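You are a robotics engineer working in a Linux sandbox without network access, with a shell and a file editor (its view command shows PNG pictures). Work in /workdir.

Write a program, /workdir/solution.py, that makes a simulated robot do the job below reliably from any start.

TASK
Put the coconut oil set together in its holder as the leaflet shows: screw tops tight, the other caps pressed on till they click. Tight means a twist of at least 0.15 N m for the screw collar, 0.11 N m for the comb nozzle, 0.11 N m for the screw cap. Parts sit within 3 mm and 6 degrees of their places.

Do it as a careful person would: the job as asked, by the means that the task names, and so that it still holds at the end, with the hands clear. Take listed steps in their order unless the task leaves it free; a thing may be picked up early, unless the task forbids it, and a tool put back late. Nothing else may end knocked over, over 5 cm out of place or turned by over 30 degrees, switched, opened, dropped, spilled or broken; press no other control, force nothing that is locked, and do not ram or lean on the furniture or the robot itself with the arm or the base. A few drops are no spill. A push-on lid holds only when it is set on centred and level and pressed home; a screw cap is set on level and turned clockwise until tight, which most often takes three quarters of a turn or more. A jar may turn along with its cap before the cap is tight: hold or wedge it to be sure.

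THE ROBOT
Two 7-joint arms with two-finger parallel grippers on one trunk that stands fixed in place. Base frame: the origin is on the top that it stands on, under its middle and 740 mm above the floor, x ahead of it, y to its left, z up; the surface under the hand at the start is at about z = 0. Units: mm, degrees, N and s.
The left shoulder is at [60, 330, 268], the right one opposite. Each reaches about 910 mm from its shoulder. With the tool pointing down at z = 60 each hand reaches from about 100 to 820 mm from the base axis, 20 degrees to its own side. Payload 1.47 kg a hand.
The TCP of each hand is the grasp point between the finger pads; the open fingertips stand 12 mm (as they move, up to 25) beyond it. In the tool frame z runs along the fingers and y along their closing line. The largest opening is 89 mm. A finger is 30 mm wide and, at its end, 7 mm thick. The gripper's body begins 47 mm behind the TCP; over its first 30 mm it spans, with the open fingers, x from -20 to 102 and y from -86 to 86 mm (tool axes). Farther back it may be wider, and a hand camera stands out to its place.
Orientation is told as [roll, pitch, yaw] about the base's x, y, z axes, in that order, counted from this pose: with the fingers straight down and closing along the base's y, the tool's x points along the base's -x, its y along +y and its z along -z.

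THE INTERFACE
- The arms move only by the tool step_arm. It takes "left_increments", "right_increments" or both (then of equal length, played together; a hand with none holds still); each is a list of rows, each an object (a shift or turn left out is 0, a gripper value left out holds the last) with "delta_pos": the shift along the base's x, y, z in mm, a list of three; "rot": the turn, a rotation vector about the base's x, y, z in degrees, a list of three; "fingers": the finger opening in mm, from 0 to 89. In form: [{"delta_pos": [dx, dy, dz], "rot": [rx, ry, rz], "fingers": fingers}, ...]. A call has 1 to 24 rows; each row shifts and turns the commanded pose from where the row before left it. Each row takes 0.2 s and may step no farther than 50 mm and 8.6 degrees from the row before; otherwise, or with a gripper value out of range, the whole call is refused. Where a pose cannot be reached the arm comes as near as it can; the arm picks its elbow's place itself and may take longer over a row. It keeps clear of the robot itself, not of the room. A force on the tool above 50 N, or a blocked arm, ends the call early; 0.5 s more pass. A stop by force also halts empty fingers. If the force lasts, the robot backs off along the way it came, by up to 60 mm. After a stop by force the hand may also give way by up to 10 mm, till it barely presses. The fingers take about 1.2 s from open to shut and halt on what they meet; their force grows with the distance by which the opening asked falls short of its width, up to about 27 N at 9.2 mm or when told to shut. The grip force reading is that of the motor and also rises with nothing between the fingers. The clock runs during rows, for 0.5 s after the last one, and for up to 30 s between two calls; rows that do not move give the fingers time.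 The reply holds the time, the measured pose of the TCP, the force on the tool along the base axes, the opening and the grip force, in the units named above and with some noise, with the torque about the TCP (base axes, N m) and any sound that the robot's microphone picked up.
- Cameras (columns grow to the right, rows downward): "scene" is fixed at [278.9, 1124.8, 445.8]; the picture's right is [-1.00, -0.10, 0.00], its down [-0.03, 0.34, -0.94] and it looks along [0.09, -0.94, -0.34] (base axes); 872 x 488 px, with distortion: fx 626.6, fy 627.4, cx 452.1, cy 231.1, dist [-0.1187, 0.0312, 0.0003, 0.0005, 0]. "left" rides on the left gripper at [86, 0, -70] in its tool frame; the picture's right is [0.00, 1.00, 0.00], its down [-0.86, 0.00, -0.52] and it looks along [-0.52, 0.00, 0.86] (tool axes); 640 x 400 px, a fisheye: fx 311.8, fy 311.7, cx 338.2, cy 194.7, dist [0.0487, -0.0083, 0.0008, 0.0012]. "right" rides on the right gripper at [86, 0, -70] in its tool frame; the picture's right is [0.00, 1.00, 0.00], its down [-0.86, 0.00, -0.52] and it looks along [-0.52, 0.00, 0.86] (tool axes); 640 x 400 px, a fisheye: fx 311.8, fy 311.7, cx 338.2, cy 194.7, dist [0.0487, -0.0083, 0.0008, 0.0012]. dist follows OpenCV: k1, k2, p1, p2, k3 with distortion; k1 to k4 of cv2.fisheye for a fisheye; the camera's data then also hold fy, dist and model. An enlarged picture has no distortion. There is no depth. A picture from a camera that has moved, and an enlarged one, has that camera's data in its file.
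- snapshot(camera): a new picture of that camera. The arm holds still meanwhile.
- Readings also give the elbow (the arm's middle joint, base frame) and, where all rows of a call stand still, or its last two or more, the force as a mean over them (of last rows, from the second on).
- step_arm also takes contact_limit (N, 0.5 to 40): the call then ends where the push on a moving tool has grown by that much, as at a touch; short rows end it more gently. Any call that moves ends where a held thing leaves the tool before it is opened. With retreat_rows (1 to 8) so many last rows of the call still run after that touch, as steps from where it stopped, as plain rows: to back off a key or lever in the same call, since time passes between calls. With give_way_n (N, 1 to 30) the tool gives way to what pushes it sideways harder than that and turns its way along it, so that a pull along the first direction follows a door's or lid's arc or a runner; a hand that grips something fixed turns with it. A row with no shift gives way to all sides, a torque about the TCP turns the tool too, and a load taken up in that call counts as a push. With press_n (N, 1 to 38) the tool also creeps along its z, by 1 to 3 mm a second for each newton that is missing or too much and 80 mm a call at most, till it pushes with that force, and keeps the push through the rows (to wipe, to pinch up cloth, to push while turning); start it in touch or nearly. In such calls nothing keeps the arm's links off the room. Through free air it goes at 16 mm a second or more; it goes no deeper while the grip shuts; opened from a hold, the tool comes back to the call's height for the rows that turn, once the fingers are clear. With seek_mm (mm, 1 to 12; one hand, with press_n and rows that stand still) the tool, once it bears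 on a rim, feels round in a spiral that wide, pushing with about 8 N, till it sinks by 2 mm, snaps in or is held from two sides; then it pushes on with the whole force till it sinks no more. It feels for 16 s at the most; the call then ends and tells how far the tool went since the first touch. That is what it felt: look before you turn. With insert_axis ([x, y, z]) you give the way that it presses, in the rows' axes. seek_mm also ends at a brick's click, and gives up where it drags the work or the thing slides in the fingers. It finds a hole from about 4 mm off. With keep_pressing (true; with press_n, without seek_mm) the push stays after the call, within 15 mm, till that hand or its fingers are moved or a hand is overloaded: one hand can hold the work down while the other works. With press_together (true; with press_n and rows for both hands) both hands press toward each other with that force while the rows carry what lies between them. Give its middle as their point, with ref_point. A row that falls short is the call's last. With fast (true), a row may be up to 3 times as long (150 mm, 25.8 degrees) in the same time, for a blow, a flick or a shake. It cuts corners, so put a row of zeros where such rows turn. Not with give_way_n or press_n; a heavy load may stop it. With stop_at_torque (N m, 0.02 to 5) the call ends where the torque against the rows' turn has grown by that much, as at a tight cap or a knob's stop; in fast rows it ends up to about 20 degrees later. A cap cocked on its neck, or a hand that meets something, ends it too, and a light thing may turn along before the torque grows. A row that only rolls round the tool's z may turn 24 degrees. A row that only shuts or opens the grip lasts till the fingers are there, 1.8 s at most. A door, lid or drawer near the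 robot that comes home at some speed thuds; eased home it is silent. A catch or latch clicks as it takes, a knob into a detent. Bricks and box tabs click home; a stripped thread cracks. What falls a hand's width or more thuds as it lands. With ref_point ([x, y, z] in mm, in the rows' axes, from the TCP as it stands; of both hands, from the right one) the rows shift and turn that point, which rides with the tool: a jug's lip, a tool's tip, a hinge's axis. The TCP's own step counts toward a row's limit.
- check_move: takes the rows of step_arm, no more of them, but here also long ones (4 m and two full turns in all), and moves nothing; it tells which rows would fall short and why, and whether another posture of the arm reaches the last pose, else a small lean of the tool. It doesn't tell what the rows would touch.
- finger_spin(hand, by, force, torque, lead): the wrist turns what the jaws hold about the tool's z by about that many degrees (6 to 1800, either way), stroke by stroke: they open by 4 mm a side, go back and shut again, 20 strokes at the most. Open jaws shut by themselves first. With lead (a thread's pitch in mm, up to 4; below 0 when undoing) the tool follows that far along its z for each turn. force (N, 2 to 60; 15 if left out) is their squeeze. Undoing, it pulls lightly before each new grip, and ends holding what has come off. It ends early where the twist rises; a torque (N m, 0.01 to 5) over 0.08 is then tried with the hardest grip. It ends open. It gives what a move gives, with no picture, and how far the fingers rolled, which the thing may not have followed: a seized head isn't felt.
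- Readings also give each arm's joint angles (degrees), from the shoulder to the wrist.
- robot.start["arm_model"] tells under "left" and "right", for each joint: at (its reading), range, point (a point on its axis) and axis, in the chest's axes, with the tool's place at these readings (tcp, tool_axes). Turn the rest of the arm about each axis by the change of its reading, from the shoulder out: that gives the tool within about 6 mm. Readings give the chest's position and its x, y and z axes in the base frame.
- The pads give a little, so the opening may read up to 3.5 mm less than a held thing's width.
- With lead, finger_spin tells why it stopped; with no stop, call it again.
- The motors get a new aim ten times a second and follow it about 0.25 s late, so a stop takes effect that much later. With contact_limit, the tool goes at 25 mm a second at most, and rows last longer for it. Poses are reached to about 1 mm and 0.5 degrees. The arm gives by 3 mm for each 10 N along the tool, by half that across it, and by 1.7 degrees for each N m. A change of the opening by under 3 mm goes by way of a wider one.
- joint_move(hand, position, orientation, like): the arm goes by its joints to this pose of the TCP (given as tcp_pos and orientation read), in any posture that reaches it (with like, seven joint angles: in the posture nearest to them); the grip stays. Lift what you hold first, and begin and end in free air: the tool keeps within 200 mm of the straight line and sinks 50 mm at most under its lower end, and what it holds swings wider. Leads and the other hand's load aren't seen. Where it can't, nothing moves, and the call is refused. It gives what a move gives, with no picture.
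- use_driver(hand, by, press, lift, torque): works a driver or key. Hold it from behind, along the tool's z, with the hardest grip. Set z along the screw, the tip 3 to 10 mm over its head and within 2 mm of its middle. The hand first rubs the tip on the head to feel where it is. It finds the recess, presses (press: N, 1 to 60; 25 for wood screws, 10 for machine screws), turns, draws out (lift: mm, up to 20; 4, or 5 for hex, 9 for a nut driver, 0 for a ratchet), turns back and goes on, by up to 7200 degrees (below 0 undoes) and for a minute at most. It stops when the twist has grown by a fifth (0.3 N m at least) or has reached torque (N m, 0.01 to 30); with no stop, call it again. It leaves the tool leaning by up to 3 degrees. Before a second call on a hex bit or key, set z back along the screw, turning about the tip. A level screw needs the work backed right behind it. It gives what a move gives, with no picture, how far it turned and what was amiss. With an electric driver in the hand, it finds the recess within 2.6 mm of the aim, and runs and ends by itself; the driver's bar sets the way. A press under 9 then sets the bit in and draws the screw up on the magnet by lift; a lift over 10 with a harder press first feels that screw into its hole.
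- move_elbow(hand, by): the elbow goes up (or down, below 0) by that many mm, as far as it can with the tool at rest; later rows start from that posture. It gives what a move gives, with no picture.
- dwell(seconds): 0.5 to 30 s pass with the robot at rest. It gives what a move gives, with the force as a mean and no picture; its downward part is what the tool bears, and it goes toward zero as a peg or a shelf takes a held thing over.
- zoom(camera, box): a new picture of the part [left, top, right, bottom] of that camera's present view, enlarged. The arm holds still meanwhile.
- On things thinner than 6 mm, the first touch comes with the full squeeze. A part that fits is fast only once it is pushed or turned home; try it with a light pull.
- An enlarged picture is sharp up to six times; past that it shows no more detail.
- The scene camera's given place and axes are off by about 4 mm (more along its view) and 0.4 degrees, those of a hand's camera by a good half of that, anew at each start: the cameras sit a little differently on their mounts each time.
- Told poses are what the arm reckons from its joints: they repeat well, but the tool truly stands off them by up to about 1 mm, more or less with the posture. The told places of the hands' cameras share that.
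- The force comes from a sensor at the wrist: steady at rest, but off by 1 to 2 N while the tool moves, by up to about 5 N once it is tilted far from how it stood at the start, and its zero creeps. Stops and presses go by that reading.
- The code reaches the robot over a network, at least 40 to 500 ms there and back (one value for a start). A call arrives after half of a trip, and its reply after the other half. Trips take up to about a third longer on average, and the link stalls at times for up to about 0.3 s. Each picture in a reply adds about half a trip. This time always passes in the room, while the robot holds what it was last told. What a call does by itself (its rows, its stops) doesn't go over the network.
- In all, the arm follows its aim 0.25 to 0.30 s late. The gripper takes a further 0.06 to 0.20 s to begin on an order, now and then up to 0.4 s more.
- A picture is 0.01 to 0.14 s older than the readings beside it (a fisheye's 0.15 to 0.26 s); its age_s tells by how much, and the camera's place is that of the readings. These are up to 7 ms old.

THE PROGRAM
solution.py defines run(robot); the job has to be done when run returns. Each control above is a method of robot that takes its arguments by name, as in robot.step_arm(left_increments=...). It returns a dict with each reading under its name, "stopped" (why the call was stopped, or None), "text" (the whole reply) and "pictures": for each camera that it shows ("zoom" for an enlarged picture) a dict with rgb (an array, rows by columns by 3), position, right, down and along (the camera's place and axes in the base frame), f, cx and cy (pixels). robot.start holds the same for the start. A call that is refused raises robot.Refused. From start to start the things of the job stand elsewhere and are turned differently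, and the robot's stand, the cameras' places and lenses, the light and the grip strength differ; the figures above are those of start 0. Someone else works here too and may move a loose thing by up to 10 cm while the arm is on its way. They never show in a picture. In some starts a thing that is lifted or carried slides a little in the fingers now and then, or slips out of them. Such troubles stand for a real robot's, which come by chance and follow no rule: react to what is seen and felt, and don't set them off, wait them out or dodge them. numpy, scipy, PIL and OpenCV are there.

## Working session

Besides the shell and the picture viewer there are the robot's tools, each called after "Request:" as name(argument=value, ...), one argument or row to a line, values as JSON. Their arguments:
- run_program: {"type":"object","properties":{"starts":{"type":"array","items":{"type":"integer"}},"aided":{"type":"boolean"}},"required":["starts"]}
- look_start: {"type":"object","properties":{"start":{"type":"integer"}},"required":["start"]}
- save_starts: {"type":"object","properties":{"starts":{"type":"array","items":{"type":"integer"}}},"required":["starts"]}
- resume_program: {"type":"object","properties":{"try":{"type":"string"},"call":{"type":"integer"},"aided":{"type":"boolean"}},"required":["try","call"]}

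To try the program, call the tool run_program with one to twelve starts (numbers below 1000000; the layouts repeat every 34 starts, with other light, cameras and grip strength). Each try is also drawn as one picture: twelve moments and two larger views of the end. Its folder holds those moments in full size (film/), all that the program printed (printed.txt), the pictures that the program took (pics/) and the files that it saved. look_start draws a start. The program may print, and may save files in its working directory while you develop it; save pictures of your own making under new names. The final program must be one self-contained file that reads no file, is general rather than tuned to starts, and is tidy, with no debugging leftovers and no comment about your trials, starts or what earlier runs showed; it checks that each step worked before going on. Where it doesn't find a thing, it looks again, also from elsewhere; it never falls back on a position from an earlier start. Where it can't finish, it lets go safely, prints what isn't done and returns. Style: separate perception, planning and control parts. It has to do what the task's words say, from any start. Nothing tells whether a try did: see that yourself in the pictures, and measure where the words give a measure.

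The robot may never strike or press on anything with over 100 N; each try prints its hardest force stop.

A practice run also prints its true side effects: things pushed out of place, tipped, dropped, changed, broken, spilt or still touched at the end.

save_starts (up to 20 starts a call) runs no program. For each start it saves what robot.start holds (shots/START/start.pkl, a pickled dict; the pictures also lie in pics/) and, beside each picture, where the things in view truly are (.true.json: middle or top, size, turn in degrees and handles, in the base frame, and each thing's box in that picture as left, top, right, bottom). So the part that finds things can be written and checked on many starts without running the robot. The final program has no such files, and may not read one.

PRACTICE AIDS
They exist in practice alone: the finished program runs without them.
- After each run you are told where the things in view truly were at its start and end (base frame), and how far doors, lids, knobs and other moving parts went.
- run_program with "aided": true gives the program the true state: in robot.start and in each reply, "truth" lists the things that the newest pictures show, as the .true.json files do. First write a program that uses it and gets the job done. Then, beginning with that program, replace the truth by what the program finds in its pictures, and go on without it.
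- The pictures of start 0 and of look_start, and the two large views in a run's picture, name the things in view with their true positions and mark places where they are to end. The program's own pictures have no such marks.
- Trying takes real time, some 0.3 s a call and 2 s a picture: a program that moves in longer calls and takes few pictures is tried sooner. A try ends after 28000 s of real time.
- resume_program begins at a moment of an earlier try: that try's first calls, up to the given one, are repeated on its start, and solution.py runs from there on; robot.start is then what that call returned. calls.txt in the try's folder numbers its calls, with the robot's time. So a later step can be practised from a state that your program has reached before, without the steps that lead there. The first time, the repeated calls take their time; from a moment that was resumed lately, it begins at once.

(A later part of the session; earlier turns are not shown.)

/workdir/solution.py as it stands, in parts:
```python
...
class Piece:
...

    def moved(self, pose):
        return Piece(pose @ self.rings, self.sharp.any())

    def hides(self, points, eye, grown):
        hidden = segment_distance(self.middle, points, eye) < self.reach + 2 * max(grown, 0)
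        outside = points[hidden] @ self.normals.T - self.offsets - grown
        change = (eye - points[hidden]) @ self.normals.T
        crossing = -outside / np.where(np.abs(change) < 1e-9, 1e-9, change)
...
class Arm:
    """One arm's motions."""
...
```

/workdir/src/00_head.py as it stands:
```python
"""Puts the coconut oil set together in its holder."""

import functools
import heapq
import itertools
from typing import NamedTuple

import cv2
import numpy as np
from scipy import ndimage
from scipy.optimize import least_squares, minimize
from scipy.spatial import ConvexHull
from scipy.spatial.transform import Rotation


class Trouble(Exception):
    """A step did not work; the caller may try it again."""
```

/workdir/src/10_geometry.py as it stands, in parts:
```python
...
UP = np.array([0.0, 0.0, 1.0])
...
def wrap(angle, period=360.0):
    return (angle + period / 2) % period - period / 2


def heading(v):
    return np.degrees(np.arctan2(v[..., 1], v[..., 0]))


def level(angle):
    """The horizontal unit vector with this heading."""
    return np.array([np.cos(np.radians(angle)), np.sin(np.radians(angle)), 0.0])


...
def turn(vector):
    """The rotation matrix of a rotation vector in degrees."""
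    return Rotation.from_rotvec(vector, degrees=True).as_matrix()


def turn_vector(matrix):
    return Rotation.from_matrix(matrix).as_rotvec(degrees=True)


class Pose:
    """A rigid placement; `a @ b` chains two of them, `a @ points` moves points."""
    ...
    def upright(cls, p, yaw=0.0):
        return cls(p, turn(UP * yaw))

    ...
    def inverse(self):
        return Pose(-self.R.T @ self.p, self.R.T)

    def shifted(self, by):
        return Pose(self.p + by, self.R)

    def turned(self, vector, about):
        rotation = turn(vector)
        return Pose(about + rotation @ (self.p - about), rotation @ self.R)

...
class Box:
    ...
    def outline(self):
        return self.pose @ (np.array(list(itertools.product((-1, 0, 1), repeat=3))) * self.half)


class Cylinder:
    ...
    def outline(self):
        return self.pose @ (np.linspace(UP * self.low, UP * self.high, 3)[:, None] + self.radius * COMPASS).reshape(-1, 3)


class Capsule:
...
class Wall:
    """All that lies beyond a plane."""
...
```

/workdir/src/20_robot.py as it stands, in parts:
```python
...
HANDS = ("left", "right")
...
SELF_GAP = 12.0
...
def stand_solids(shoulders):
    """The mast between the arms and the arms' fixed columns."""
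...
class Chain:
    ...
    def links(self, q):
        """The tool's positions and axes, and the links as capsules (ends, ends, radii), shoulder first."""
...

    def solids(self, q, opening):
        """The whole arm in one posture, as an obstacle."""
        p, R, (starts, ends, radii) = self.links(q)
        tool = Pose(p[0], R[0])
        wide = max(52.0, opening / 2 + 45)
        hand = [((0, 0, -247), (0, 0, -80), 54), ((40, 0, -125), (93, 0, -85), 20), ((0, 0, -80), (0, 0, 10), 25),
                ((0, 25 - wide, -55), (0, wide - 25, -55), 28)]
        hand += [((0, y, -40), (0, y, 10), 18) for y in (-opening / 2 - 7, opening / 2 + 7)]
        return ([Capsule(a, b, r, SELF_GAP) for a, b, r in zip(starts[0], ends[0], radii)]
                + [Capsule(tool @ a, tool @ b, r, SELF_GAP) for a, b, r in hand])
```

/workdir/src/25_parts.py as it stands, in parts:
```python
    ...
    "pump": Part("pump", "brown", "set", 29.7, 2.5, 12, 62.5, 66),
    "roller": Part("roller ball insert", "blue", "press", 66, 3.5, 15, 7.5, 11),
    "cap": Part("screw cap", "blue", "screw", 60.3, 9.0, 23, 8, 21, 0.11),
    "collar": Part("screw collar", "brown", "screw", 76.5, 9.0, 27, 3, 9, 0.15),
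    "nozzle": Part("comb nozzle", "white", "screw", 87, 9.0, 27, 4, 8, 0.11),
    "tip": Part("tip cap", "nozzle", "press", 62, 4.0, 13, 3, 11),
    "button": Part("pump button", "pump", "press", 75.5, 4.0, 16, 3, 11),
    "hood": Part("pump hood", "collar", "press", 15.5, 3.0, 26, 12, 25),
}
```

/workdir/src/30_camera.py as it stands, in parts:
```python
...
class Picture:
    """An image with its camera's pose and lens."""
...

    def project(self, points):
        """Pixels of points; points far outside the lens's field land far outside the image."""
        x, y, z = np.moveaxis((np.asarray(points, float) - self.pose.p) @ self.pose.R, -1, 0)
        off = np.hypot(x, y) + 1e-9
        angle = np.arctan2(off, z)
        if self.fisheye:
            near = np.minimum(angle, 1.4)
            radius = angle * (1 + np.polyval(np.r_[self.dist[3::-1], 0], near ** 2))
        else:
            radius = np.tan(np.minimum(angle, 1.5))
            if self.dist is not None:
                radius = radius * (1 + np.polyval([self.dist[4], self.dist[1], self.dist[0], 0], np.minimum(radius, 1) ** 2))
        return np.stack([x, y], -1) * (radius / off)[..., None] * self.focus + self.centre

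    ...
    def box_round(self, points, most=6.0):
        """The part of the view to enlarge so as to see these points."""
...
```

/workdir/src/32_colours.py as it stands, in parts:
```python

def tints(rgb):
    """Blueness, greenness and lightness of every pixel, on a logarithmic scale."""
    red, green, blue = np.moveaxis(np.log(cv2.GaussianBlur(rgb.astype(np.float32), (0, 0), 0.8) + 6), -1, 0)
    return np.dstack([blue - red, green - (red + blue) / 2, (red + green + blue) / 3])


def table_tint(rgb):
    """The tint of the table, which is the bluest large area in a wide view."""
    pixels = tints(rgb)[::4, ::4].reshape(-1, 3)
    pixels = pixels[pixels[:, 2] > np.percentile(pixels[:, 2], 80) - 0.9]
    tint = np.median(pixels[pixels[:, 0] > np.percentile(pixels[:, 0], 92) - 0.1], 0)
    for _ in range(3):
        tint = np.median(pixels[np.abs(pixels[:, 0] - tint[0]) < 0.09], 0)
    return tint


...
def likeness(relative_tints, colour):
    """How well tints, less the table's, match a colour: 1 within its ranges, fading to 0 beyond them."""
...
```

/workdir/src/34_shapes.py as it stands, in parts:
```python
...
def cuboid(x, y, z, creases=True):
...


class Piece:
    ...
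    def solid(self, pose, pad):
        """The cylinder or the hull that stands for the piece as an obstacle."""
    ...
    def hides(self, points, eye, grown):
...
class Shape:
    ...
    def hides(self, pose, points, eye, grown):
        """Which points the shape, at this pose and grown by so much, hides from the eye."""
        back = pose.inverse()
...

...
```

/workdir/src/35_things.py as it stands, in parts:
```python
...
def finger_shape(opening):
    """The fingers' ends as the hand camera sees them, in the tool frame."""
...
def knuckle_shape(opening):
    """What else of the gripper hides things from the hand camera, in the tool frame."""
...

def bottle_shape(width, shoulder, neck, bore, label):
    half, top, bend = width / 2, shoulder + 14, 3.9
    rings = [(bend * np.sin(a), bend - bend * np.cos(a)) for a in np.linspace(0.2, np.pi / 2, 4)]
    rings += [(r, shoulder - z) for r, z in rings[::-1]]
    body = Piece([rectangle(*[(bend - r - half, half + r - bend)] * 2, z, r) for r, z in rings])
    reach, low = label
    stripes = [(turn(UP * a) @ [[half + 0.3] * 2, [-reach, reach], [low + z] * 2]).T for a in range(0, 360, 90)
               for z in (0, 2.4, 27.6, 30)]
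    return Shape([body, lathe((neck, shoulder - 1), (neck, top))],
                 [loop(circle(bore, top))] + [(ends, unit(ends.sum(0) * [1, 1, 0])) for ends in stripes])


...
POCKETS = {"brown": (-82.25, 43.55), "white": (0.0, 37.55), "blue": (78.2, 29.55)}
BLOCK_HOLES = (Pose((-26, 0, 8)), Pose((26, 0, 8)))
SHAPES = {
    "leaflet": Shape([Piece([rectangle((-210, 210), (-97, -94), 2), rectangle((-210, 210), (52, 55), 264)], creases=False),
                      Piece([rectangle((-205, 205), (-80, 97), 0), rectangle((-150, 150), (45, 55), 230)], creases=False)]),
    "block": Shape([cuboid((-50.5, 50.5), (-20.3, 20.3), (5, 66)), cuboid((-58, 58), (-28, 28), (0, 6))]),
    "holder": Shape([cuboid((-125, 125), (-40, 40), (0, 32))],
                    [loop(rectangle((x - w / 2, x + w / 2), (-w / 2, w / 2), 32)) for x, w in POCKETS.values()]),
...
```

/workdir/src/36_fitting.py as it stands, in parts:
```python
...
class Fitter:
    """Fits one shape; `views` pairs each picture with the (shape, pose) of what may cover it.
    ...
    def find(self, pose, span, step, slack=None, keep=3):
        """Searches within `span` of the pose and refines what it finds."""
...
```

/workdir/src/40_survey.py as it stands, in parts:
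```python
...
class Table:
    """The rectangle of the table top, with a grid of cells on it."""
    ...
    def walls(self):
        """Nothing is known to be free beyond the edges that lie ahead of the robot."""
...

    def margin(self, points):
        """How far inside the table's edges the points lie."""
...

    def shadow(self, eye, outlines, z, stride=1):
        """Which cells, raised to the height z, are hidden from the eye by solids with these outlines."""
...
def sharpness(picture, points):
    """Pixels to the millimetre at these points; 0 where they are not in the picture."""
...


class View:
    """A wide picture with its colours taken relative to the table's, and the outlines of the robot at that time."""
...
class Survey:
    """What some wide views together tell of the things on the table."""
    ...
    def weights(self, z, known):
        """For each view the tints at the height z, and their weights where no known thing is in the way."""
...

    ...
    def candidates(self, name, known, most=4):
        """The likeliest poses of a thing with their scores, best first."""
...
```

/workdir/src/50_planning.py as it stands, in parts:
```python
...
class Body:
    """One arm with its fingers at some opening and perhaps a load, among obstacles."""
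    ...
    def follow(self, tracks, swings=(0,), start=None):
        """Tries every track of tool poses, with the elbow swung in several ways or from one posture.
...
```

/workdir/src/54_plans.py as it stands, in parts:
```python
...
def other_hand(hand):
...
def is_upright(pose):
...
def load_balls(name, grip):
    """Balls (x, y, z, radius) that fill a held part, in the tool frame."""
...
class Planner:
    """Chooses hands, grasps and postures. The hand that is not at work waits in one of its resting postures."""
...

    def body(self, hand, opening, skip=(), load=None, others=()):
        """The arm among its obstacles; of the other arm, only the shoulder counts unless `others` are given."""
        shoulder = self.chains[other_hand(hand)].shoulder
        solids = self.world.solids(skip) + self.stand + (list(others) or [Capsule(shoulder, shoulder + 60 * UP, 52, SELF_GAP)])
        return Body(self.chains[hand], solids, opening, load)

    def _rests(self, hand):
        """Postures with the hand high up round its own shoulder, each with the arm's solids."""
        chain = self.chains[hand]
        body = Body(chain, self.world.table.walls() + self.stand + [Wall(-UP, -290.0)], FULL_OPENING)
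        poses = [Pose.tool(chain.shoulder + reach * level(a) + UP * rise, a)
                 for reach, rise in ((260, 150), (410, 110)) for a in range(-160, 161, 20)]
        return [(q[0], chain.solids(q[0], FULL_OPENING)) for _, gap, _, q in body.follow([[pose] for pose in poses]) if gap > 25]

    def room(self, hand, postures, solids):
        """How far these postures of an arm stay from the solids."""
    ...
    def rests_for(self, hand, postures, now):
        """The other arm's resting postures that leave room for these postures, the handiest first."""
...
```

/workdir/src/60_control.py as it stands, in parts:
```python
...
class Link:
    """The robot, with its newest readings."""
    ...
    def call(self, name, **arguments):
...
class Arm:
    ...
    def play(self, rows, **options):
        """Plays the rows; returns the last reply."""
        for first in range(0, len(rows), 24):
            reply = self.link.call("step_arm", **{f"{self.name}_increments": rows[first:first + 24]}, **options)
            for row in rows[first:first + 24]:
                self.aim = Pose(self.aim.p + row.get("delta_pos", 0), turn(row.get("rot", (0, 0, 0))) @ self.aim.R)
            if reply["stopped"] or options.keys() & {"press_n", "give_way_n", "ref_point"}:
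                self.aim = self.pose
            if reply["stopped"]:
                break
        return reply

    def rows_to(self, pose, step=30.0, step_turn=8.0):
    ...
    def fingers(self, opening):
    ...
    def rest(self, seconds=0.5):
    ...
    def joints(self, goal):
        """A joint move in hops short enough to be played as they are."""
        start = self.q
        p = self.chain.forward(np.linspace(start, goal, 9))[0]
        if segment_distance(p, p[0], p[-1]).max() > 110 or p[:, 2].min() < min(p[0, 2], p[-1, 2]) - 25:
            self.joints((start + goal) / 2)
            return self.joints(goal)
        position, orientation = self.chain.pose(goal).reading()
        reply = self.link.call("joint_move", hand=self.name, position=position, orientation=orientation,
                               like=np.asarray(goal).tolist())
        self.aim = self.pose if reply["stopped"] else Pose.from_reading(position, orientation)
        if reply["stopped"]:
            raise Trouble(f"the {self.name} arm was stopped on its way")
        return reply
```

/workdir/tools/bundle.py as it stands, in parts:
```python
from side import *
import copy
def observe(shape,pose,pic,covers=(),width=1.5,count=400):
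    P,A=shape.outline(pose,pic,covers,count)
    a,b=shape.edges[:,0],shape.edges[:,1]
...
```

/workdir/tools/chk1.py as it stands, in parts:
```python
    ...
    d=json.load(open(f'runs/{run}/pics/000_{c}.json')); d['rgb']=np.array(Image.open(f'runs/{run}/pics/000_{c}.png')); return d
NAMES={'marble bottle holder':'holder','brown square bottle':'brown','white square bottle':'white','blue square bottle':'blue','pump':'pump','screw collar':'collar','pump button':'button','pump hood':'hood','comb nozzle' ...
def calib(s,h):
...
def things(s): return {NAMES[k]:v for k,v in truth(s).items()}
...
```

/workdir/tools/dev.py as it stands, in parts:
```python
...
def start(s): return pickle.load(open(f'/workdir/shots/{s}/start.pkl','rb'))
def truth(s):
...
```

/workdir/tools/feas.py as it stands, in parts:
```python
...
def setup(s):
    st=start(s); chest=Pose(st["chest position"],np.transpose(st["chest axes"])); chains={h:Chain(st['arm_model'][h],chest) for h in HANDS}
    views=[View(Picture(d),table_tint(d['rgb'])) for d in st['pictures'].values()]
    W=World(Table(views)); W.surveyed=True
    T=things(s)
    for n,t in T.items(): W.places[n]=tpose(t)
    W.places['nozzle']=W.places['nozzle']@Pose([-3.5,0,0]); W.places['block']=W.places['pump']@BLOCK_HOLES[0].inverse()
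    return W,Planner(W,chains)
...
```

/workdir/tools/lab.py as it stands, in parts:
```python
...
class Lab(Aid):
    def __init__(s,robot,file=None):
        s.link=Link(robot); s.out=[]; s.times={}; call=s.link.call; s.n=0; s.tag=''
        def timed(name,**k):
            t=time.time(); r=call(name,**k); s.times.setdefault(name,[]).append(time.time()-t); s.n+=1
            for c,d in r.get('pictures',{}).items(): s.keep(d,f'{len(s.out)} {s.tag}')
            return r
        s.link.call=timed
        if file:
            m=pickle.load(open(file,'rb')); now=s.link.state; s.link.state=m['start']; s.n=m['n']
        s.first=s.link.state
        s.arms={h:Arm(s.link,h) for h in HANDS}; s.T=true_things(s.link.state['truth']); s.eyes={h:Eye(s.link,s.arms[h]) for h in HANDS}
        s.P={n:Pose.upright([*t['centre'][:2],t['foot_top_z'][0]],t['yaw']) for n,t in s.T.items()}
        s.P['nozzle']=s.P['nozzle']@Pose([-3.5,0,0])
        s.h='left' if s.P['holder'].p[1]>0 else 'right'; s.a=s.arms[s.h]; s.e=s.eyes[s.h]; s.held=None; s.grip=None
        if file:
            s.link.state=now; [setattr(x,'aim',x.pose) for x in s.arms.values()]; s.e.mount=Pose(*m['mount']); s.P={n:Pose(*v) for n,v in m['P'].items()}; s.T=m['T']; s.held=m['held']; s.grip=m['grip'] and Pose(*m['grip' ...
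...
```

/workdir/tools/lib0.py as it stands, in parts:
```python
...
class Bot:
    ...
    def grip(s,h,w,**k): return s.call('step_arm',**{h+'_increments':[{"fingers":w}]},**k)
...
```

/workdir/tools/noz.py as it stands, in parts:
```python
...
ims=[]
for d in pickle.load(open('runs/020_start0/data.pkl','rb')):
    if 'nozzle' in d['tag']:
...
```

```bash
cd /workdir && python3 - <<'E'
p='/workdir/src/00_head.py'; s=open(p).read()
s=s.replace("import functools\n","import copy\nimport functools\n")
open(p,'w').write(s)
p='/workdir/src/30_camera.py'; s=open(p).read()
s=s.replace('''    def project(self, points):''','''    def moved(self, pose):
        """The same camera somewhere else."""
        other = copy.copy(self)
        other.pose = pose
        return other

    def project(self, points):''')
open(p,'w').write(s)
p='/workdir/src/20_robot.py'; s=open(p).read()
s=s.replace('''    def solids(self, q, opening):
        """The whole arm in one posture, as an obstacle."""
        p, R, (starts, ends, radii) = self.links(q)
        tool = Pose(p[0], R[0])
''','''    def link_solids(self, q):
        starts, ends, radii = self.links(q)[2]
        return [Capsule(a, b, r, SELF_GAP) for a, b, r in zip(starts[0], ends[0], radii)]

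    def solids(self, q, opening):
        """The whole arm in one posture, as an obstacle."""
        tool = self.pose(q)
''').replace('''        return ([Capsule(a, b, r, SELF_GAP) for a, b, r in zip(starts[0], ends[0], radii)]
                + [Capsule(tool @ a, tool @ b, r, SELF_GAP) for a, b, r in hand])''','''        return self.link_solids(q) + [Capsule(tool @ a, tool @ b, r, SELF_GAP) for a, b, r in hand]''')
open(p,'w').write(s)
p='/workdir/src/35_things.py'; s=open(p).read()
s=s.replace('''def bottle_shape(''','''def hand_covers(tool, opening):
    """The parts of a hand that hide things from its own camera, each with its pose."""
    return [(finger_shape(round(opening, 1)), tool), (knuckle_shape(round(opening, 1)), tool)]


def outlines_of(covers):
    return [pose @ piece.rings.reshape(-1, 3) for shape, pose in covers for piece in shape.pieces]


def bottle_shape(''')
open(p,'w').write(s)
E
cat > src/42_closeups.py <<'E'


# ======================================================================================
# Perception: telling and measuring things in enlarged pictures
# ======================================================================================

LEAST_SUPPORT = 0.45
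LEAST_COLOUR = 0.2
YAW_PERIODS = {"holder": 360, "block": 180, "brown": 90, "white": 90, "blue": 90}
LYING_TILTS = {"pump": (97.9, 72.2), "nozzle": (100.6,)}
STANDS_ON_ITS_HEAD = ("cap", "collar", "tip", "button", "hood")


def on_table(name, middle, attitude):
    """The pose of a thing that rests on the table in this attitude."""
    pose = Pose(middle - attitude @ SHAPES[name].middle, attitude)
    return pose.shifted(-UP * (pose @ SHAPES[name].corners)[:, 2].min())


class CloseUp:
    """An enlarged picture from a hand's camera; shifts are reckoned in the level axes of that hand."""

    def __init__(self, picture, tint, tool, opening):
        self.picture, self.tint, self.tool = picture, tint, tool
        self.hand = hand_covers(tool, opening)
        self.axes = turn(UP * heading(np.cross(tool.R[:, 1], -UP)))

    def fitter(self, name, covers, axes=None):
        return Fitter(SHAPES[name], [(self.picture, self.hand + covers)], self.axes if axes is None else axes)

    def colour_at(self, points, colour):
        pixels = self.picture.project(points).astype(np.float32)[None]
        patch = cv2.remap(cv2.blur(self.picture.rgb, (3, 3)), pixels, None, cv2.INTER_LINEAR, borderMode=cv2.BORDER_REPLICATE)
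        return likeness(log_tints(patch[0]) - self.tint, colour)

    def colour_share(self, name, pose, covers):
        """How much of a thing's inside, as seen, has its colour."""
        rim = SHAPES[name].outline(pose, self.picture, self.hand + covers, 120)[0]
        if not len(rim):
            return 0.0
        core = np.outer(np.clip(rim[:, 2], 3, SHAPES[name].height - 3), UP)
        return float(self.colour_at(pose @ (0.6 * rim + 0.4 * core), TEMPLATES[name].colour).mean())

    def bears_out(self, name, fit, covers):
        return (fit.support > LEAST_SUPPORT and fit.count > 60
                and (name == "cap" or self.colour_share(name, fit.pose, covers) > LEAST_COLOUR))

    def comb_turned(self, pose):
        """The nozzle's pose, turned about its axis to where its teeth are seen."""
        shape, eye = SHAPES["nozzle"], self.picture.pose.p
        teeth = np.array([(x, 0, z) for x in np.linspace(7, 19, 7) for z in np.linspace(26, 55, 16)])

        def seen_green(turned):
            points = turned @ teeth
            beyond = eye + 1.3 * (points - eye)
            clear = ~np.any([piece.hides(turned.inverse() @ beyond, turned.inverse() @ eye, 0.5) for piece in shape.pieces[:3]], 0)
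            for cover, place in self.hand:
                clear &= ~cover.hides(place, points, eye, 0.5)
            return ((self.colour_at(points, "green") - 0.1) * clear).sum()

        return max((pose @ Pose.upright((0, 0, 0), yaw) for yaw in range(0, 360, 4)), key=seen_green)

    def track(self, name, pose, covers, reach, turn_by=0.0):
        """The fit of a thing that stands or lies within `reach` mm and `turn_by` degrees of this pose."""
        turn_by = turn_by if name in YAW_PERIODS or 20 < pose.tilt < 160 else 0.0
        step = max(0.6, reach / 9, np.ptp(SHAPES[name].corners) / 150)
        return self.fitter(name, covers).find(pose, (reach, reach, 0, 0, 0, turn_by), step)

    def identify(self, name, guess, covers, fallen=False):
        """The pose of the thing if it stands near the guess, or has `fallen` there; else None."""
        if name in ("holder", "block"):
            fits = [self.track(name, guess @ Pose.upright((0, 0, 0), yaw), covers, 16, 8) for yaw in range(0, YAW_PERIODS[name], 180)]
        else:
            fits = [self.track(name, Pose.upright(guess.p, yaw), covers, 14, 15) for yaw in range(0, YAW_PERIODS.get(name, 1), 30)]
        if fallen:
            attitudes = [turn(UP * yaw) @ turn([0, tilt, 0]) for tilt in LYING_TILTS.get(name, (90,)) for yaw in range(0, 360, 30)]
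            attitudes += [turn([0, 180, 0])] * (name in STANDS_ON_ITS_HEAD)
            fits += [self.track(name, on_table(name, guess.p, attitude), covers, 10 + SHAPES[name].height / 3, 15) for attitude in attitudes]
        fit = max(fits, key=lambda fit: fit.support)
        if not self.bears_out(name, fit, covers):
            return None
        return self.comb_turned(fit.pose) if name == "nozzle" else fit.pose
E
python3 - <<'E'
p='/workdir/src/32_colours.py'; s=open(p).read()
old=s[s.index('def tints(rgb):'):s.index('def table_tint')]
s=s.replace(old,'''def log_tints(rgb):
    """Blueness, greenness and lightness, on a logarithmic scale."""
    red, green, blue = np.moveaxis(np.log(rgb.astype(np.float32) + 6), -1, 0)
    return np.stack([blue - red, green - (red + blue) / 2, (red + green + blue) / 3], -1)


def tints(rgb):
    return log_tints(cv2.GaussianBlur(rgb.astype(np.float32), (0, 0), 0.8))


''')
open(p,'w').write(s)
E
cat > src/52_world.py <<'E'


class World:
    """Where the things are, as far as they have been found."""

    def __init__(self, table):
        self.table = table
        self.places = {}

    def covers(self, skip=()):
        return [(SHAPES[name], pose) for name, pose in self.places.items() if name not in skip]

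    def solids(self, skip=()):
        """All that an arm has to keep clear of, besides the robot."""
        return self.table.walls() + [piece.solid(pose, 6.0 if name == "leaflet" else 1.0) for name, pose in self.places.items()
                                     if name not in skip for piece in SHAPES[name].pieces]

    def blanket(self):
        """A layer over the table in which a thing may stand that has not been seen there."""
        return Wall(-UP, -100.0 if "leaflet" in self.places else -280.0)

    def seat(self, name):
        """The pose of a part that is home."""
        part = PARTS[name]
        return self.places[part.onto] @ Pose((POCKETS.get(name, (0,))[0], 0, part.seat))

    def is_over_its_seat(self, name):
        if not {name, PARTS[name].onto} <= self.places.keys():
            return False
        offset = self.places[name].p - self.seat(name).p
        return np.hypot(*offset[:2]) < 5 and -4 < offset[2] < 16 and self.places[name].tilt < 20

    def in_line_with(self, point):
        """The parts whose feet lie straight above or below a point."""
        return [name for name, pose in self.places.items() if name in PARTS and np.linalg.norm((pose.p - point)[:2]) < 8]

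    def top(self, names):
        return max((self.places[name] @ SHAPES[name].corners)[:, 2].max() for name in names)

    def borne_by(self, name):
        """The parts that stand in or on a thing, and those that stand on them."""
        borne = [other for other, part in PARTS.items() if part.onto == name and self.is_over_its_seat(other)]
        return borne + [further for other in borne for further in self.borne_by(other)]

    def move(self, name, pose):
        """Notes a thing's new place; what it bears goes with it."""
        if name in self.places:
            change = pose @ self.places[name].inverse()
            self.places.update({other: change @ self.places[other] for other in self.borne_by(name)})
        self.places[name] = pose
E
cat > src/56_views.py <<'E'


COARSE = 6
SHARP_ENOUGH = 0.55


class Viewpoint(NamedTuple):
    hand: str
    q: np.ndarray
    tool: Pose


def list_viewpoints(planner):
    """Postures from which a hand's camera looks down on the table or across it."""
    viewpoints = []
    for hand, chain in planner.chains.items():
        body = planner.body(hand, 50, travelling=True)
        tools = [Pose.tool((chain.shoulder + reach * level(a)) * [1, 1, 0] + UP * z, a + roll, lean)
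                 for a in range(-150, 151, 25) for reach in (270, 410, 550) for roll in (0, -90, 90)
                 for z, lean in ((330, 25), (250, -5))]
        viewpoints += [Viewpoint(hand, q[0], tools[i]) for score, gap, i, q in body.follow([[tool] for tool in tools])
                       if gap > 30 and score > 15]
    return viewpoints


def best_viewpoint(viewpoints, table, wanted, camera_at, outlines_at):
    """The index of the viewpoint that shows the most of what is wanted (a map of the table), or None."""
    cells = table.cells[::COARSE, ::COARSE] + UP * 8

    def gains(viewpoint):
        return wanted * np.clip(sharpness(camera_at(viewpoint), cells) / (1.2 * SHARP_ENOUGH), 0, 1) ** 4

    def value(i):
        hidden = table.shadow(camera_at(viewpoints[i]).pose.p, outlines_at(viewpoints[i]), 8, COARSE)
        return gains(viewpoints[i])[~ndimage.binary_dilation(hidden)].sum()

    best, best_value = None, 0.5
    bounds = [gains(viewpoint).sum() for viewpoint in viewpoints]
    for i in np.argsort(bounds)[::-1][:80]:
        if bounds[i] < 1.15 * best_value:
            break
        best_value, best = max((best_value, best), (value(i), i), key=lambda pair: pair[0])
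    return best
E
python3 - <<'E'
p='/workdir/src/54_plans.py'; s=open(p).read()
old=s[s.index('    def body(self'):s.index('    def _rests(')]
s=s.replace(old,'''    def body(self, hand, opening, skip=(), load=None, others=(), travelling=False):
        """The arm among its obstacles; of the other arm, only the shoulder counts unless `others` are given."""
        shoulder = self.chains[other_hand(hand)].shoulder
        solids = self.world.solids(skip) + self.stand + (list(others) or [Capsule(shoulder, shoulder + 60 * UP, 52, SELF_GAP)])
        return Body(self.chains[hand], solids + [self.world.blanket()] * travelling, opening, load)

''')
open(p,'w').write(s)
E
cat > src/62_eye.py <<'E'


class Eye:
    """A hand's camera; its true place on the hand is found from the sight of the fingers."""

    def __init__(self, link, arm):
        self.link, self.arm = link, arm
        self.lens = Picture(link.state["pictures"][arm.name])
        self.mount = arm.pose.inverse() @ self.lens.pose
        self.tint = table_tint(self.lens.rgb)
        self.calibrated = False

    def camera(self, tool=None):
        return self.lens.moved((tool or self.arm.pose) @ self.mount)

    def glance(self):
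        data = self.link.call("snapshot", camera=self.arm.name)["pictures"][self.arm.name]
        return Picture(data, self.arm.pose @ self.mount)

    def look(self, points, margin=0.0):
        """A close-up of these points and of so many mm round them."""
        points = np.vstack([points + margin * side for side in (*np.eye(3), *-np.eye(3))])
        data = self.link.call("zoom", camera=self.arm.name, box=self.camera().box_round(points))["pictures"]["zoom"]
        return CloseUp(Picture(data, self.arm.pose @ self.mount), self.tint, self.arm.pose, self.arm.opening)

    def calibrate(self):
        """Needs empty fingers, half open and at rest."""
        view = self.look(self.arm.pose @ cuboid((-12, 20), (-44, 44), (-5, 30)).rings.reshape(-1, 3))
        (fingers, tool), knuckles = view.hand
        fitter = Fitter(fingers, [(view.picture, [knuckles])], tool.R)
        fit = fitter.find(tool, (6, 6, 6, 0, 0, 0), 0.8, (4, 4, 4, 0.15, 0.15, 0.15))
        if fit.support > LEAST_SUPPORT:
            self.mount, self.calibrated = fit.pose.inverse() @ tool @ self.mount, True
E
cat > src/64_crew.py <<'E'


class Load(NamedTuple):
    """A part in a hand; `grip` is its pose in the tool frame."""

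    hand: str
    name: str
    grip: Pose


class Crew:
    """Both arms, moved so that they keep clear of each other and of the things."""

    def __init__(self, robot):
        self.link = Link(robot)
        self.arms = {hand: Arm(self.link, hand) for hand in HANDS}
        self.eyes = {hand: Eye(self.link, arm) for hand, arm in self.arms.items()}
        self.stand = stand_solids([arm.chain.shoulder for arm in self.arms.values()])
        pictures = {camera: Picture(data) for camera, data in robot.start["pictures"].items()}
        self.scene_tint = table_tint(pictures["scene"].rgb)
        self.first_views = [self.view(camera, picture) for camera, picture in pictures.items()]
        self.world = World(Table(self.first_views))
        self.planner = Planner(self.world, {hand: arm.chain for hand, arm in self.arms.items()})
        self.load = None

    def outlines(self, camera, q=None):
        """What of the robot may hide the table from a camera, with that camera's arm at q or where it is."""
        solids, outlines = list(self.stand), []
        for hand, arm in self.arms.items():
            if hand == camera:
                posture = arm.q if q is None else q
                solids += arm.chain.link_solids(posture)
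                outlines += outlines_of(hand_covers(arm.pose if q is None else arm.chain.pose(q), arm.opening))
            else:
                solids += arm.chain.solids(arm.q, arm.opening)
        return outlines + [solid.outline() for solid in solids]

    def view(self, camera, picture=None):
        """A wide view from one of the cameras."""
        if camera in HANDS:
            return View(picture or self.eyes[camera].glance(), self.eyes[camera].tint, self.outlines(camera))
        picture = picture or Picture(self.link.call("snapshot", camera=camera)["pictures"][camera])
        return View(picture, self.scene_tint, self.outlines(camera), trust=0.3)

    def wake(self):
        """Raises both hands above all that may stand on the table, and half shuts them."""
        for arm in self.arms.values():
            rows = arm.rows_to(arm.pose.shifted(UP * max(340 - arm.pose.p[2], 0)))
            arm.play(rows + [{"fingers": 50.0}, {}, {}])

    def solids(self, hand):
        """An arm as it stands, with its load."""
        arm = self.arms[hand]
        solids = arm.chain.solids(arm.q, arm.opening)
        if self.load and self.load.hand == hand:
            balls = load_balls(self.load.name, arm.pose @ self.load.grip)
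            solids.append(Capsule(balls[0, :3], balls[-1, :3], balls[0, 3], SELF_GAP))
        return solids

    def _route(self, hand, goal):
        arm, load = self.arms[hand], self.load if self.load and self.load.hand == hand else None
        body = self.planner.body(hand, arm.opening, load=load and load_balls(load.name, load.grip),
                                 others=self.solids(other_hand(hand)), travelling=True)
        up = load.grip.R[:, 2] if load and is_upright(arm.pose @ load.grip) and is_upright(arm.chain.pose(goal) @ load.grip) else None
        return body.route(arm.q, goal, up)

    def _reach(self, hand, goals):
        """Brings an arm to the first of these postures that it finds a way to; tells whether it did."""
        for goal in goals:
            route = self._route(hand, goal)
            if route:
                for q in route:
                    self.arms[hand].joints(q)
                return True
        return False

    def _make_room(self, hand, postures):
        other = other_hand(hand)
        wanted = np.vstack([postures, self.arms[hand].q])
        rests = self.planner.rests_for(hand, wanted, self.arms[other].q)
        if not self._reach(other, rests[:2]):
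            self.retire(hand)
            self._reach(other, self.planner.rests_for(hand, np.vstack([postures, self.arms[hand].q]), self.arms[other].q)[:3])

    def retire(self, hand):
        """Brings an arm to one of its resting postures."""
        other = other_hand(hand)
        return self._reach(hand, self.planner.rests_for(other, self.arms[other].q, self.arms[hand].q)[:3])

    def travel(self, hand, postures):
        """Brings an arm to the first of these postures, with the other arm out of the way of them all."""
        postures, other = np.atleast_2d(postures), other_hand(hand)
        if self.planner.room(hand, postures, self.solids(other)) < 45:
            self._make_room(hand, postures)
        if self.planner.room(hand, postures, self.solids(other)) > 0 and self._reach(hand, postures[:1]):
            return
        self._make_room(hand, np.vstack([postures, np.linspace(self.arms[hand].q, postures[0], 6)]))
        if self.planner.room(hand, postures, self.solids(other)) <= 0 or not self._reach(hand, postures[:1]):
            raise Trouble(f"the {hand} arm finds no way")
E
cat > src/66_scout.py <<'E'


LEAST_SCORE = 0.15
REACH = 800.0


class Scout:
    """Finds things: picks out candidates in wide views, and goes to where close-ups can bear them out."""

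    def __init__(self, crew):
        self.crew, self.world = crew, crew.world
        self.viewpoints = None

    def find_leaflet(self, views):
        """The leaflet is large enough to be told from wide views alone; it faces the robot."""
        guesses = [self.world.places["leaflet"]] if "leaflet" in self.world.places else [
            pose for score, pose in Survey(self.world.table, views).candidates("leaflet", [])
            if score > 0.3 and pose.R[:, 1] @ pose.p > 0]
        if guesses:
            fitter = Fitter(SHAPES["leaflet"], [(view.picture, []) for view in views])
            self.world.places["leaflet"] = fitter.find(guesses[0], (16, 16, 0, 0, 0, 5), 4, keep=2).pose
            for view in views:
                view.picture.forget_edges()

    def search(self, names, views=(), near=None, fallen=False, rounds=10):
        """Looks for these things, first round the point `near`, till all are found or the views run out."""
        crew, table = self.crew, self.world.table
        survey = Survey(table, list(views) + [crew.view("scene")])
        refuted = {name: [] for name in names}
        self.viewpoints = self.viewpoints or list_viewpoints(crew.planner)
        viewpoints, hands = list(self.viewpoints), [hand for hand in HANDS if crew.arms[hand].pose.p[2] > 100]
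        for _ in range(rounds):
            for hand in hands:
                if not crew.eyes[hand].calibrated and abs(crew.arms[hand].opening - 50) < 3:
                    crew.eyes[hand].calibrate()
            survey.views += [crew.view(hand) for hand in hands]
            if "leaflet" not in self.world.places:
                self.find_leaflet(survey.views)
            doubtful = [spot for name in names if name not in self.world.places
                        for spot in self._examine(name, survey, refuted[name], fallen)]
            if all(name in self.world.places for name in names):
                break
            hands = self._go_and_see(viewpoints, self._wanted(survey, doubtful, near))
            if not hands:
                break
        return survey

    def _examine(self, name, survey, refuted, fallen):
        """Takes close-ups of a thing's candidates; returns the spots that call for a better view."""
        if name == "pump" and not fallen:
            return self._examine_block(refuted)
        doubtful = []
        for score, guess in survey.candidates(name, outlines_of(self.world.covers())):
            if score < LEAST_SCORE or sum(np.linalg.norm(guess.p - spot) < 20 for spot, _ in refuted) >= 2:
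                continue
            corners = guess @ SHAPES[name].corners
            view = self._close_up(guess.p, corners, SHAPES[name].height / 2 if fallen else 0, refuted)
            pose = view and view.identify(name, guess, self.world.covers(), fallen)
            if pose:
                self.world.places[name] = pose
                return []
            doubtful.append((score, guess.p))
        return doubtful

    def _examine_block(self, refuted):
        """The pump stands in one of the block's holes."""
        if "block" not in self.world.places:
            return []
        block, covers = self.world.places["block"], self.world.covers()
        holes = [block @ hole for hole in BLOCK_HOLES]
        view = self._close_up(block.p + UP * 70, np.vstack([hole @ SHAPES["pump"].corners[-200:] for hole in holes]), 0, refuted)
        if view:
            fit = max((view.track("pump", hole, covers, 6) for hole in holes), key=lambda fit: fit.support)
            if view.bears_out("pump", fit, covers):
                self.world.places["pump"] = fit.pose
                return []
        return [(0.5, block.p)]

    def _close_up(self, spot, corners, margin, refuted):
        """A close-up from the hand that sees the spot best, unless it has been looked at from there before."""
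        table, known = self.world.table, outlines_of(self.world.covers())
        probes = corners[::max(1, len(corners) // 40)]
        cell = tuple(np.clip(((table.pose.inverse() @ spot)[:2] + table.half) / CELL, 0, np.array(table.cells.shape[:2]) - 1).astype(int))

        def quality(hand):
            camera = self.crew.eyes[hand].camera()
            hidden = ndimage.binary_dilation(table.shadow(camera.pose.p, self.crew.outlines(hand) + known, spot[2] + 8), iterations=3)
            seen_before = any(np.linalg.norm(spot - at) < 20 and np.linalg.norm(camera.pose.p - eye) < 50 for at, eye in refuted)
            return 0.0 if hidden[cell] or seen_before else np.percentile(sharpness(camera, probes), 25)

        best, hand = max((quality(hand), hand) for hand in HANDS)
        if best < SHARP_ENOUGH:
            return None
        view = self.crew.eyes[hand].look(corners, 22 + margin)
        refuted.append((spot, view.picture.pose.p))
        return view

    def _wanted(self, survey, doubtful, near):
        """A coarse map of where another view would help."""
        table, known = self.world.table, outlines_of(self.world.covers())
        cells = table.cells[::COARSE, ::COARSE]
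        seen = sum(weight for _, weight in survey.weights(8, known))[::COARSE, ::COARSE]
        reach = np.min([np.linalg.norm((cells - arm.chain.shoulder)[..., :2], axis=2) for arm in self.crew.arms.values()], 0)
        wanted = np.exp(-seen / 0.2) * np.clip((REACH - reach) / 150, 0, 1) * np.clip(table.margin(cells) / 150, 0, 1)
        if near is not None:
            wanted *= 0.1 + 3 * np.exp(-(np.linalg.norm((cells - near)[..., :2], axis=2) / 150) ** 2)
        for score, spot in doubtful:
            distance = np.linalg.norm((cells - spot)[..., :2], axis=2)
            wanted += 25 * score * (distance < 1.1 * COARSE * CELL)
        return wanted

    def _go_and_see(self, viewpoints, wanted):
        """Moves a hand to the best of the viewpoints left; returns a list of the hands that have moved."""
        crew, known = self.crew, outlines_of(self.world.covers())
        for _ in range(4):
            index = best_viewpoint(viewpoints, self.world.table, wanted, lambda v: crew.eyes[v.hand].camera(v.tool),
                                   lambda v: crew.outlines(v.hand, v.q) + known)
            if index is None:
                break
            viewpoint = viewpoints.pop(index)
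            if crew.load and crew.load.hand == viewpoint.hand:
                continue
            try:
                crew.travel(viewpoint.hand, viewpoint.q)
                return [viewpoint.hand]
            except Trouble as trouble:
                print(trouble)
        return []
E
python3 - <<'E'
p='/workdir/src/30_camera.py'; s=open(p).read()
s=s.replace('''    def project(self, points):''','''    def forget_edges(self):
        self.spread_edges = {}
        for name in ("slopes", "directed_edges"):
            self.__dict__.pop(name, None)

    def project(self, points):''',1)
open(p,'w').write(s)
E
cat > tools/dbg.py <<'E'
# ---------------------------------------------------------------- development harness
import pickle as _pk, time as _time, sys as _sys, traceback as _tb, resource as _res
np.set_printoptions(precision=1,suppress=True,linewidth=220)
_log=open('log.txt','w',buffering=1); _print=print
def log(*a): _print(*a,file=_log)
def print(*a): _print(*a); log('PRINT',*a)
_NAMES={'marble bottle holder':'holder','brown square bottle':'brown','white square bottle':'white','blue square bottle':'blue','pump':'pump','screw collar':'collar','pump button':'button','pump hood':'hood','comb nozzle':'nozzle','tip cap':'tip','roller ball insert':'roller','screw cap':'cap','leaflet':'leaflet'}
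class _D: n=0; pics=0; truth={}; world=None; crew=None; data=open('data.pkl','wb'); t0=_time.time()
def _stack(skip=2):
    f=_sys._getframe(skip); out=[]
    while f and f.f_code.co_name!='run' and len(out)<9:
        if not f.f_code.co_name.startswith(('<','_w')) and f.f_code.co_name not in('call','play'): out.append(f.f_code.co_name)
        f=f.f_back
    return '<'.join(out[:3])
def _truth(tr):
    if isinstance(tr,dict): tr=tr.get('things',tr)
    for t in tr:
        if t['name'] in _NAMES:
            n=_NAMES[t['name']]; o=_D.truth.get(n)
            if o and np.linalg.norm(np.subtract(o['centre'],t['centre']))>4 and not(_D.crew and _D.crew.load and _D.crew.load.name==n): log('   TRUTH moved',n,np.array(o['centre']),'->',np.array(t['centre']),t['foot_top_z'],t['yaw'])
            _D.truth[n]=t
def _tp(n):
    t=_D.truth.get(n)
    if not t: return None
    P=Pose.upright([*t['centre'][:2],t['foot_top_z'][0]],t['yaw'])
    return P@Pose([-3.5,0,0]) if n=='nozzle' else P
_call=Link.call
def _wcall(self,name,**k):
    if _D.n==0 and 'truth' in self.robot.start: _truth(self.robot.start['truth'])
    try: r=_call(self,name,**k)
    except Trouble as t: log('REFUSED',name,t,k if name!='step_arm' else ''); raise
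    _D.n+=1
    h=k.get('hand') or k.get('camera') or ('left' if 'left_increments' in k else 'right' if 'right_increments' in k else '')
    s=f"{_D.n} {r.get('time',0):.0f}s {name[:5]} {h[:1]} {_stack()}"
    if name in('step_arm','joint_move'):
        s+=f" p{np.array(r[h+'_tcp_pos'])} o{np.array(r[h+'_orientation'])} F{np.array(r.get(h+'_mean force',r[h+'_ft_force']))} Mz {r[h+'_wrist_torque'][2]:.2f} w {r[h+'_opening']}"
        if name=='joint_move': s+=f" dq {np.abs(np.array(r[h+'_joint angles'])-k['like']).max():.0f}"
        c=_D.crew
        if c and c.load and c.load.hand==h and PARTS[c.load.name].onto in c.world.places:
            m=(c.arms[h].pose@c.load.grip).p-c.world.seat(c.load.name).p
            if np.abs(m).max()<40: s+=f' miss{m}'
    if r.get('heard'): s+=f" HEARD {r['heard']}"
    if r.get('stopped'): s+=' STOP '+r['stopped'][:150]
    if 'truth' in r: _truth(r['truth'])
    for c,d in r.get('pictures',{}).items():
        _D.pics+=1; s+=f' pic{_D.pics}'
        d={k2:v for k2,v in d.items() if k2!='rgb'}; d.update(n=_D.n,tag=_stack(),cam=h,png=cv2.imencode('.png',r['pictures'][c]['rgb'][...,:3],[cv2.IMWRITE_PNG_COMPRESSION,1])[1],state={k2:v for k2,v in r.items() if k2 not in('pictures','text')},T=dict(_D.truth))
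        c=_D.crew
        if c: d.update(P={n:(v.p,v.R) for n,v in c.world.places.items()},mounts={h2:(e.mount.p,e.mount.R) for h2,e in c.eyes.items()},tints={h2:e.tint for h2,e in c.eyes.items()},load=c.load and (c.load.hand,c.load.name,c.load.grip.p,c.load.grip.R))
        _pk.dump(d,_D.data); _D.data.flush()
    log(s); return r
Link.call=_wcall
_cinit=Crew.__init__
def _wcinit(self,robot): _cinit(self,robot); _D.crew=self
Crew.__init__=_wcinit
def _name(shape): return next((n for n,v in SHAPES.items() if v is shape),'fingers')
def _err(n,pose,axes):
    t=_tp(n)
    if not t: return ''
    return f' true{(pose.p-t.p)@axes}'+(f' {wrap(pose.yaw-t.yaw,YAW_PERIODS.get(n,360)):.1f}' if n in YAW_PERIODS or n in('nozzle','leaflet') else '')
_find=Fitter.find
def _wfind(self,pose,*a,**k):
    f=_find(self,pose,*a,**k); n=_name(self.shape); st=_stack()
    if 'identify' not in st: log(f'   fit {n} {st} sup {f.support:.2f}/{f.count} d{(f.pose.p-pose.p)@self.axes} r{turn_vector(f.pose.R@pose.R.T)@self.axes}'+_err(n,f.pose,self.axes))
    return f
Fitter.find=_wfind
_bears=CloseUp.bears_out
def _wbears(self,n,fit,covers):
    r=_bears(self,n,fit,covers); log(f'   bears {n} {_stack()} {r} sup {fit.support:.2f}/{fit.count} col {self.colour_share(n,fit.pose,covers):.2f} tilt {fit.pose.tilt:.0f} at{fit.pose.p}'+_err(n,fit.pose,np.eye(3))); return r
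CloseUp.bears_out=_wbears
_cand=Survey.candidates
def _wcand(self,n,*a,**k):
    r=_cand(self,n,*a,**k); t=_tp(n if n!='block' else 'pump')
    log(f'   cand {n}',*[f'{s:.2f}'+(f'({np.linalg.norm((P.p-t.p)[:2]):.0f})' if t else str(P.p[:2].round())) for s,P in r]); return r
Survey.candidates=_wcand
def _wrap_run(run):
    def wrapped(robot):
        try: run(robot)
        except Exception: log(_tb.format_exc()); _print(_tb.format_exc()[-600:])
        log('END calls',_D.n,'pics',_D.pics,'cpu',round(_time.process_time()),'real',round(_time.time()-_D.t0),'MB',_res.getrusage(0).ru_maxrss//1024)
    return wrapped
if 'run' in globals(): run=_wrap_run(run)
E
cat > tools/exp.py <<'E'
def run(robot):
    crew=Crew(robot); scout=Scout(crew); scout.find_leaflet(crew.first_views); crew.wake()
    names=[n for n in TEMPLATES if n not in('leaflet','pump')]; names.insert(2,'pump')
    S=scout.search(names,crew.first_views)
    W=crew.world
    print('views',len(S.views),'missing',[n for n in names if n not in W.places],'off',{n:_err(n,P,np.eye(3)) for n,P in W.places.items() if _tp(n) and (np.linalg.norm(P.p-_tp(n).p)>5 or (n in YAW_PERIODS or n=='nozzle') and abs(wrap(P.yaw-_tp(n).yaw,YAW_PERIODS.get(n,180)))>(4 if n!='nozzle' else 12))})
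run=_wrap_run(run)
E
sed -i 's/; W.surveyed=True//' tools/feas.py
python3 tools/build.py tools/dbg.py tools/exp.py
```

```text
2010 lines
```

Request:
run_program(
  starts=[0,3],
  aided=true,
)

```text
start 0: the program ran to its end; ended at 40 s after 29 calls; force stops 0; side effects: none; picture: runs/022_start0/film.png
truly, at the start (base frame, mm): marble bottle holder middle [350.0, 353.0, 16.0], turned -78.0 degrees; brown square bottle middle [632.0, 436.0, 44.0], turned -8.0 degrees; white square bottle middle [549.0, 400.0, 49.0], turned -24.0 degrees; blue square bottle middle [715.0, 381.0, 36.0], turned -52.0 degrees; pump middle [231.0, 40.0, 50.0], turned -135.0 degrees; screw collar middle [479.0, 229.0, 10.0], turned 60.0 degrees; pump button middle [82.0, -117.0, 8.0], turned -97.0 degrees; pump hood middle [174.0, -106.0, 17.0], turned -167.0 degrees; comb nozzle middle [239.0, 120.0, 36.0], turned -149.0 degrees; tip cap middle [523.0, 298.0, 8.0], turned 78.0 degrees; roller ball insert middle [456.0, 84.0, 10.0], turned -85.0 degrees; screw cap middle [328.0, 186.0, 15.0], turned 116.0 degrees; leaflet middle [528.0, -46.0, 133.0], turned -132.0 degrees
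truly, at the end (base frame, mm): marble bottle holder middle [350.0, 353.0, 16.0], turned -78.0 degrees; brown square bottle middle [632.0, 436.0, 44.0], turned -8.0 degrees; white square bottle middle [549.0, 400.0, 49.0], turned -24.0 degrees; blue square bottle middle [715.0, 381.0, 36.0], turned -52.0 degrees; pump middle [231.0, 40.0, 50.0], turned -135.0 degrees; screw collar middle [479.0, 229.0, 10.0], turned 60.0 degrees; pump button middle [82.0, -117.0, 8.0], turned -97.0 degrees; pump hood middle [174.0, -106.0, 17.0], turned -167.0 degrees; comb nozzle middle [239.0, 120.0, 36.0], turned -149.0 degrees; tip cap middle [523.0, 298.0, 8.0], turned 78.0 degrees; roller ball insert middle [456.0, 84.0, 10.0], turned -85.0 degrees; screw cap middle [328.0, 186.0, 15.0], turned 116.0 degrees; leaflet middle [528.0, -46.0, 133.0], turned -132.0 degrees
views 8 missing [] off {'blue': ' true[0.9 0.1 0. ] 5.4'}

start 3: the program ran to its end; ended at 178 s after 45 calls; force stops 0; side effects: none; picture: runs/022_start3/film.png
truly, at the start (base frame, mm): marble bottle holder middle [396.0, 195.0, 16.0], turned 44.0 degrees; brown square bottle middle [521.0, 395.0, 44.0], turned 59.0 degrees; white square bottle middle [760.0, 304.0, 49.0], turned 124.0 degrees; blue square bottle middle [617.0, 332.0, 36.0], turned -79.0 degrees; pump middle [231.0, 40.0, 50.0], turned -135.0 degrees; screw collar middle [134.0, 90.0, 10.0], turned 107.0 degrees; pump button middle [92.0, -34.0, 8.0], turned -6.0 degrees; pump hood middle [252.0, 219.0, 17.0], turned 84.0 degrees; comb nozzle middle [328.0, 442.0, 36.0], turned -58.0 degrees; tip cap middle [524.0, 183.0, 8.0], turned 56.0 degrees; roller ball insert middle [380.0, 58.0, 10.0], turned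 -105.0 degrees; screw cap middle [109.0, 24.0, 15.0], turned 73.0 degrees; leaflet middle [556.0, -8.0, 133.0], turned -137.0 degrees
truly, at the end (base frame, mm): marble bottle holder middle [396.0, 195.0, 16.0], turned 44.0 degrees; brown square bottle middle [521.0, 395.0, 44.0], turned 59.0 degrees; white square bottle middle [760.0, 304.0, 49.0], turned 124.0 degrees; blue square bottle middle [617.0, 332.0, 36.0], turned -79.0 degrees; pump middle [231.0, 40.0, 50.0], turned -135.0 degrees; screw collar middle [134.0, 90.0, 10.0], turned 107.0 degrees; pump button middle [92.0, -34.0, 8.0], turned -6.0 degrees; pump hood middle [252.0, 219.0, 17.0], turned 84.0 degrees; comb nozzle middle [328.0, 442.0, 36.0], turned -58.0 degrees; tip cap middle [524.0, 183.0, 8.0], turned 56.0 degrees; roller ball insert middle [380.0, 58.0, 10.0], turned -105.0 degrees; screw cap middle [109.0, 24.0, 15.0], turned 73.0 degrees; leaflet middle [556.0, -8.0, 133.0], turned -137.0 degrees
the left arm finds no way
the right arm finds no way
views 9 missing [] off {'nozzle': ' true[ 0.8 -0.3  0. ] 58.0'}
```

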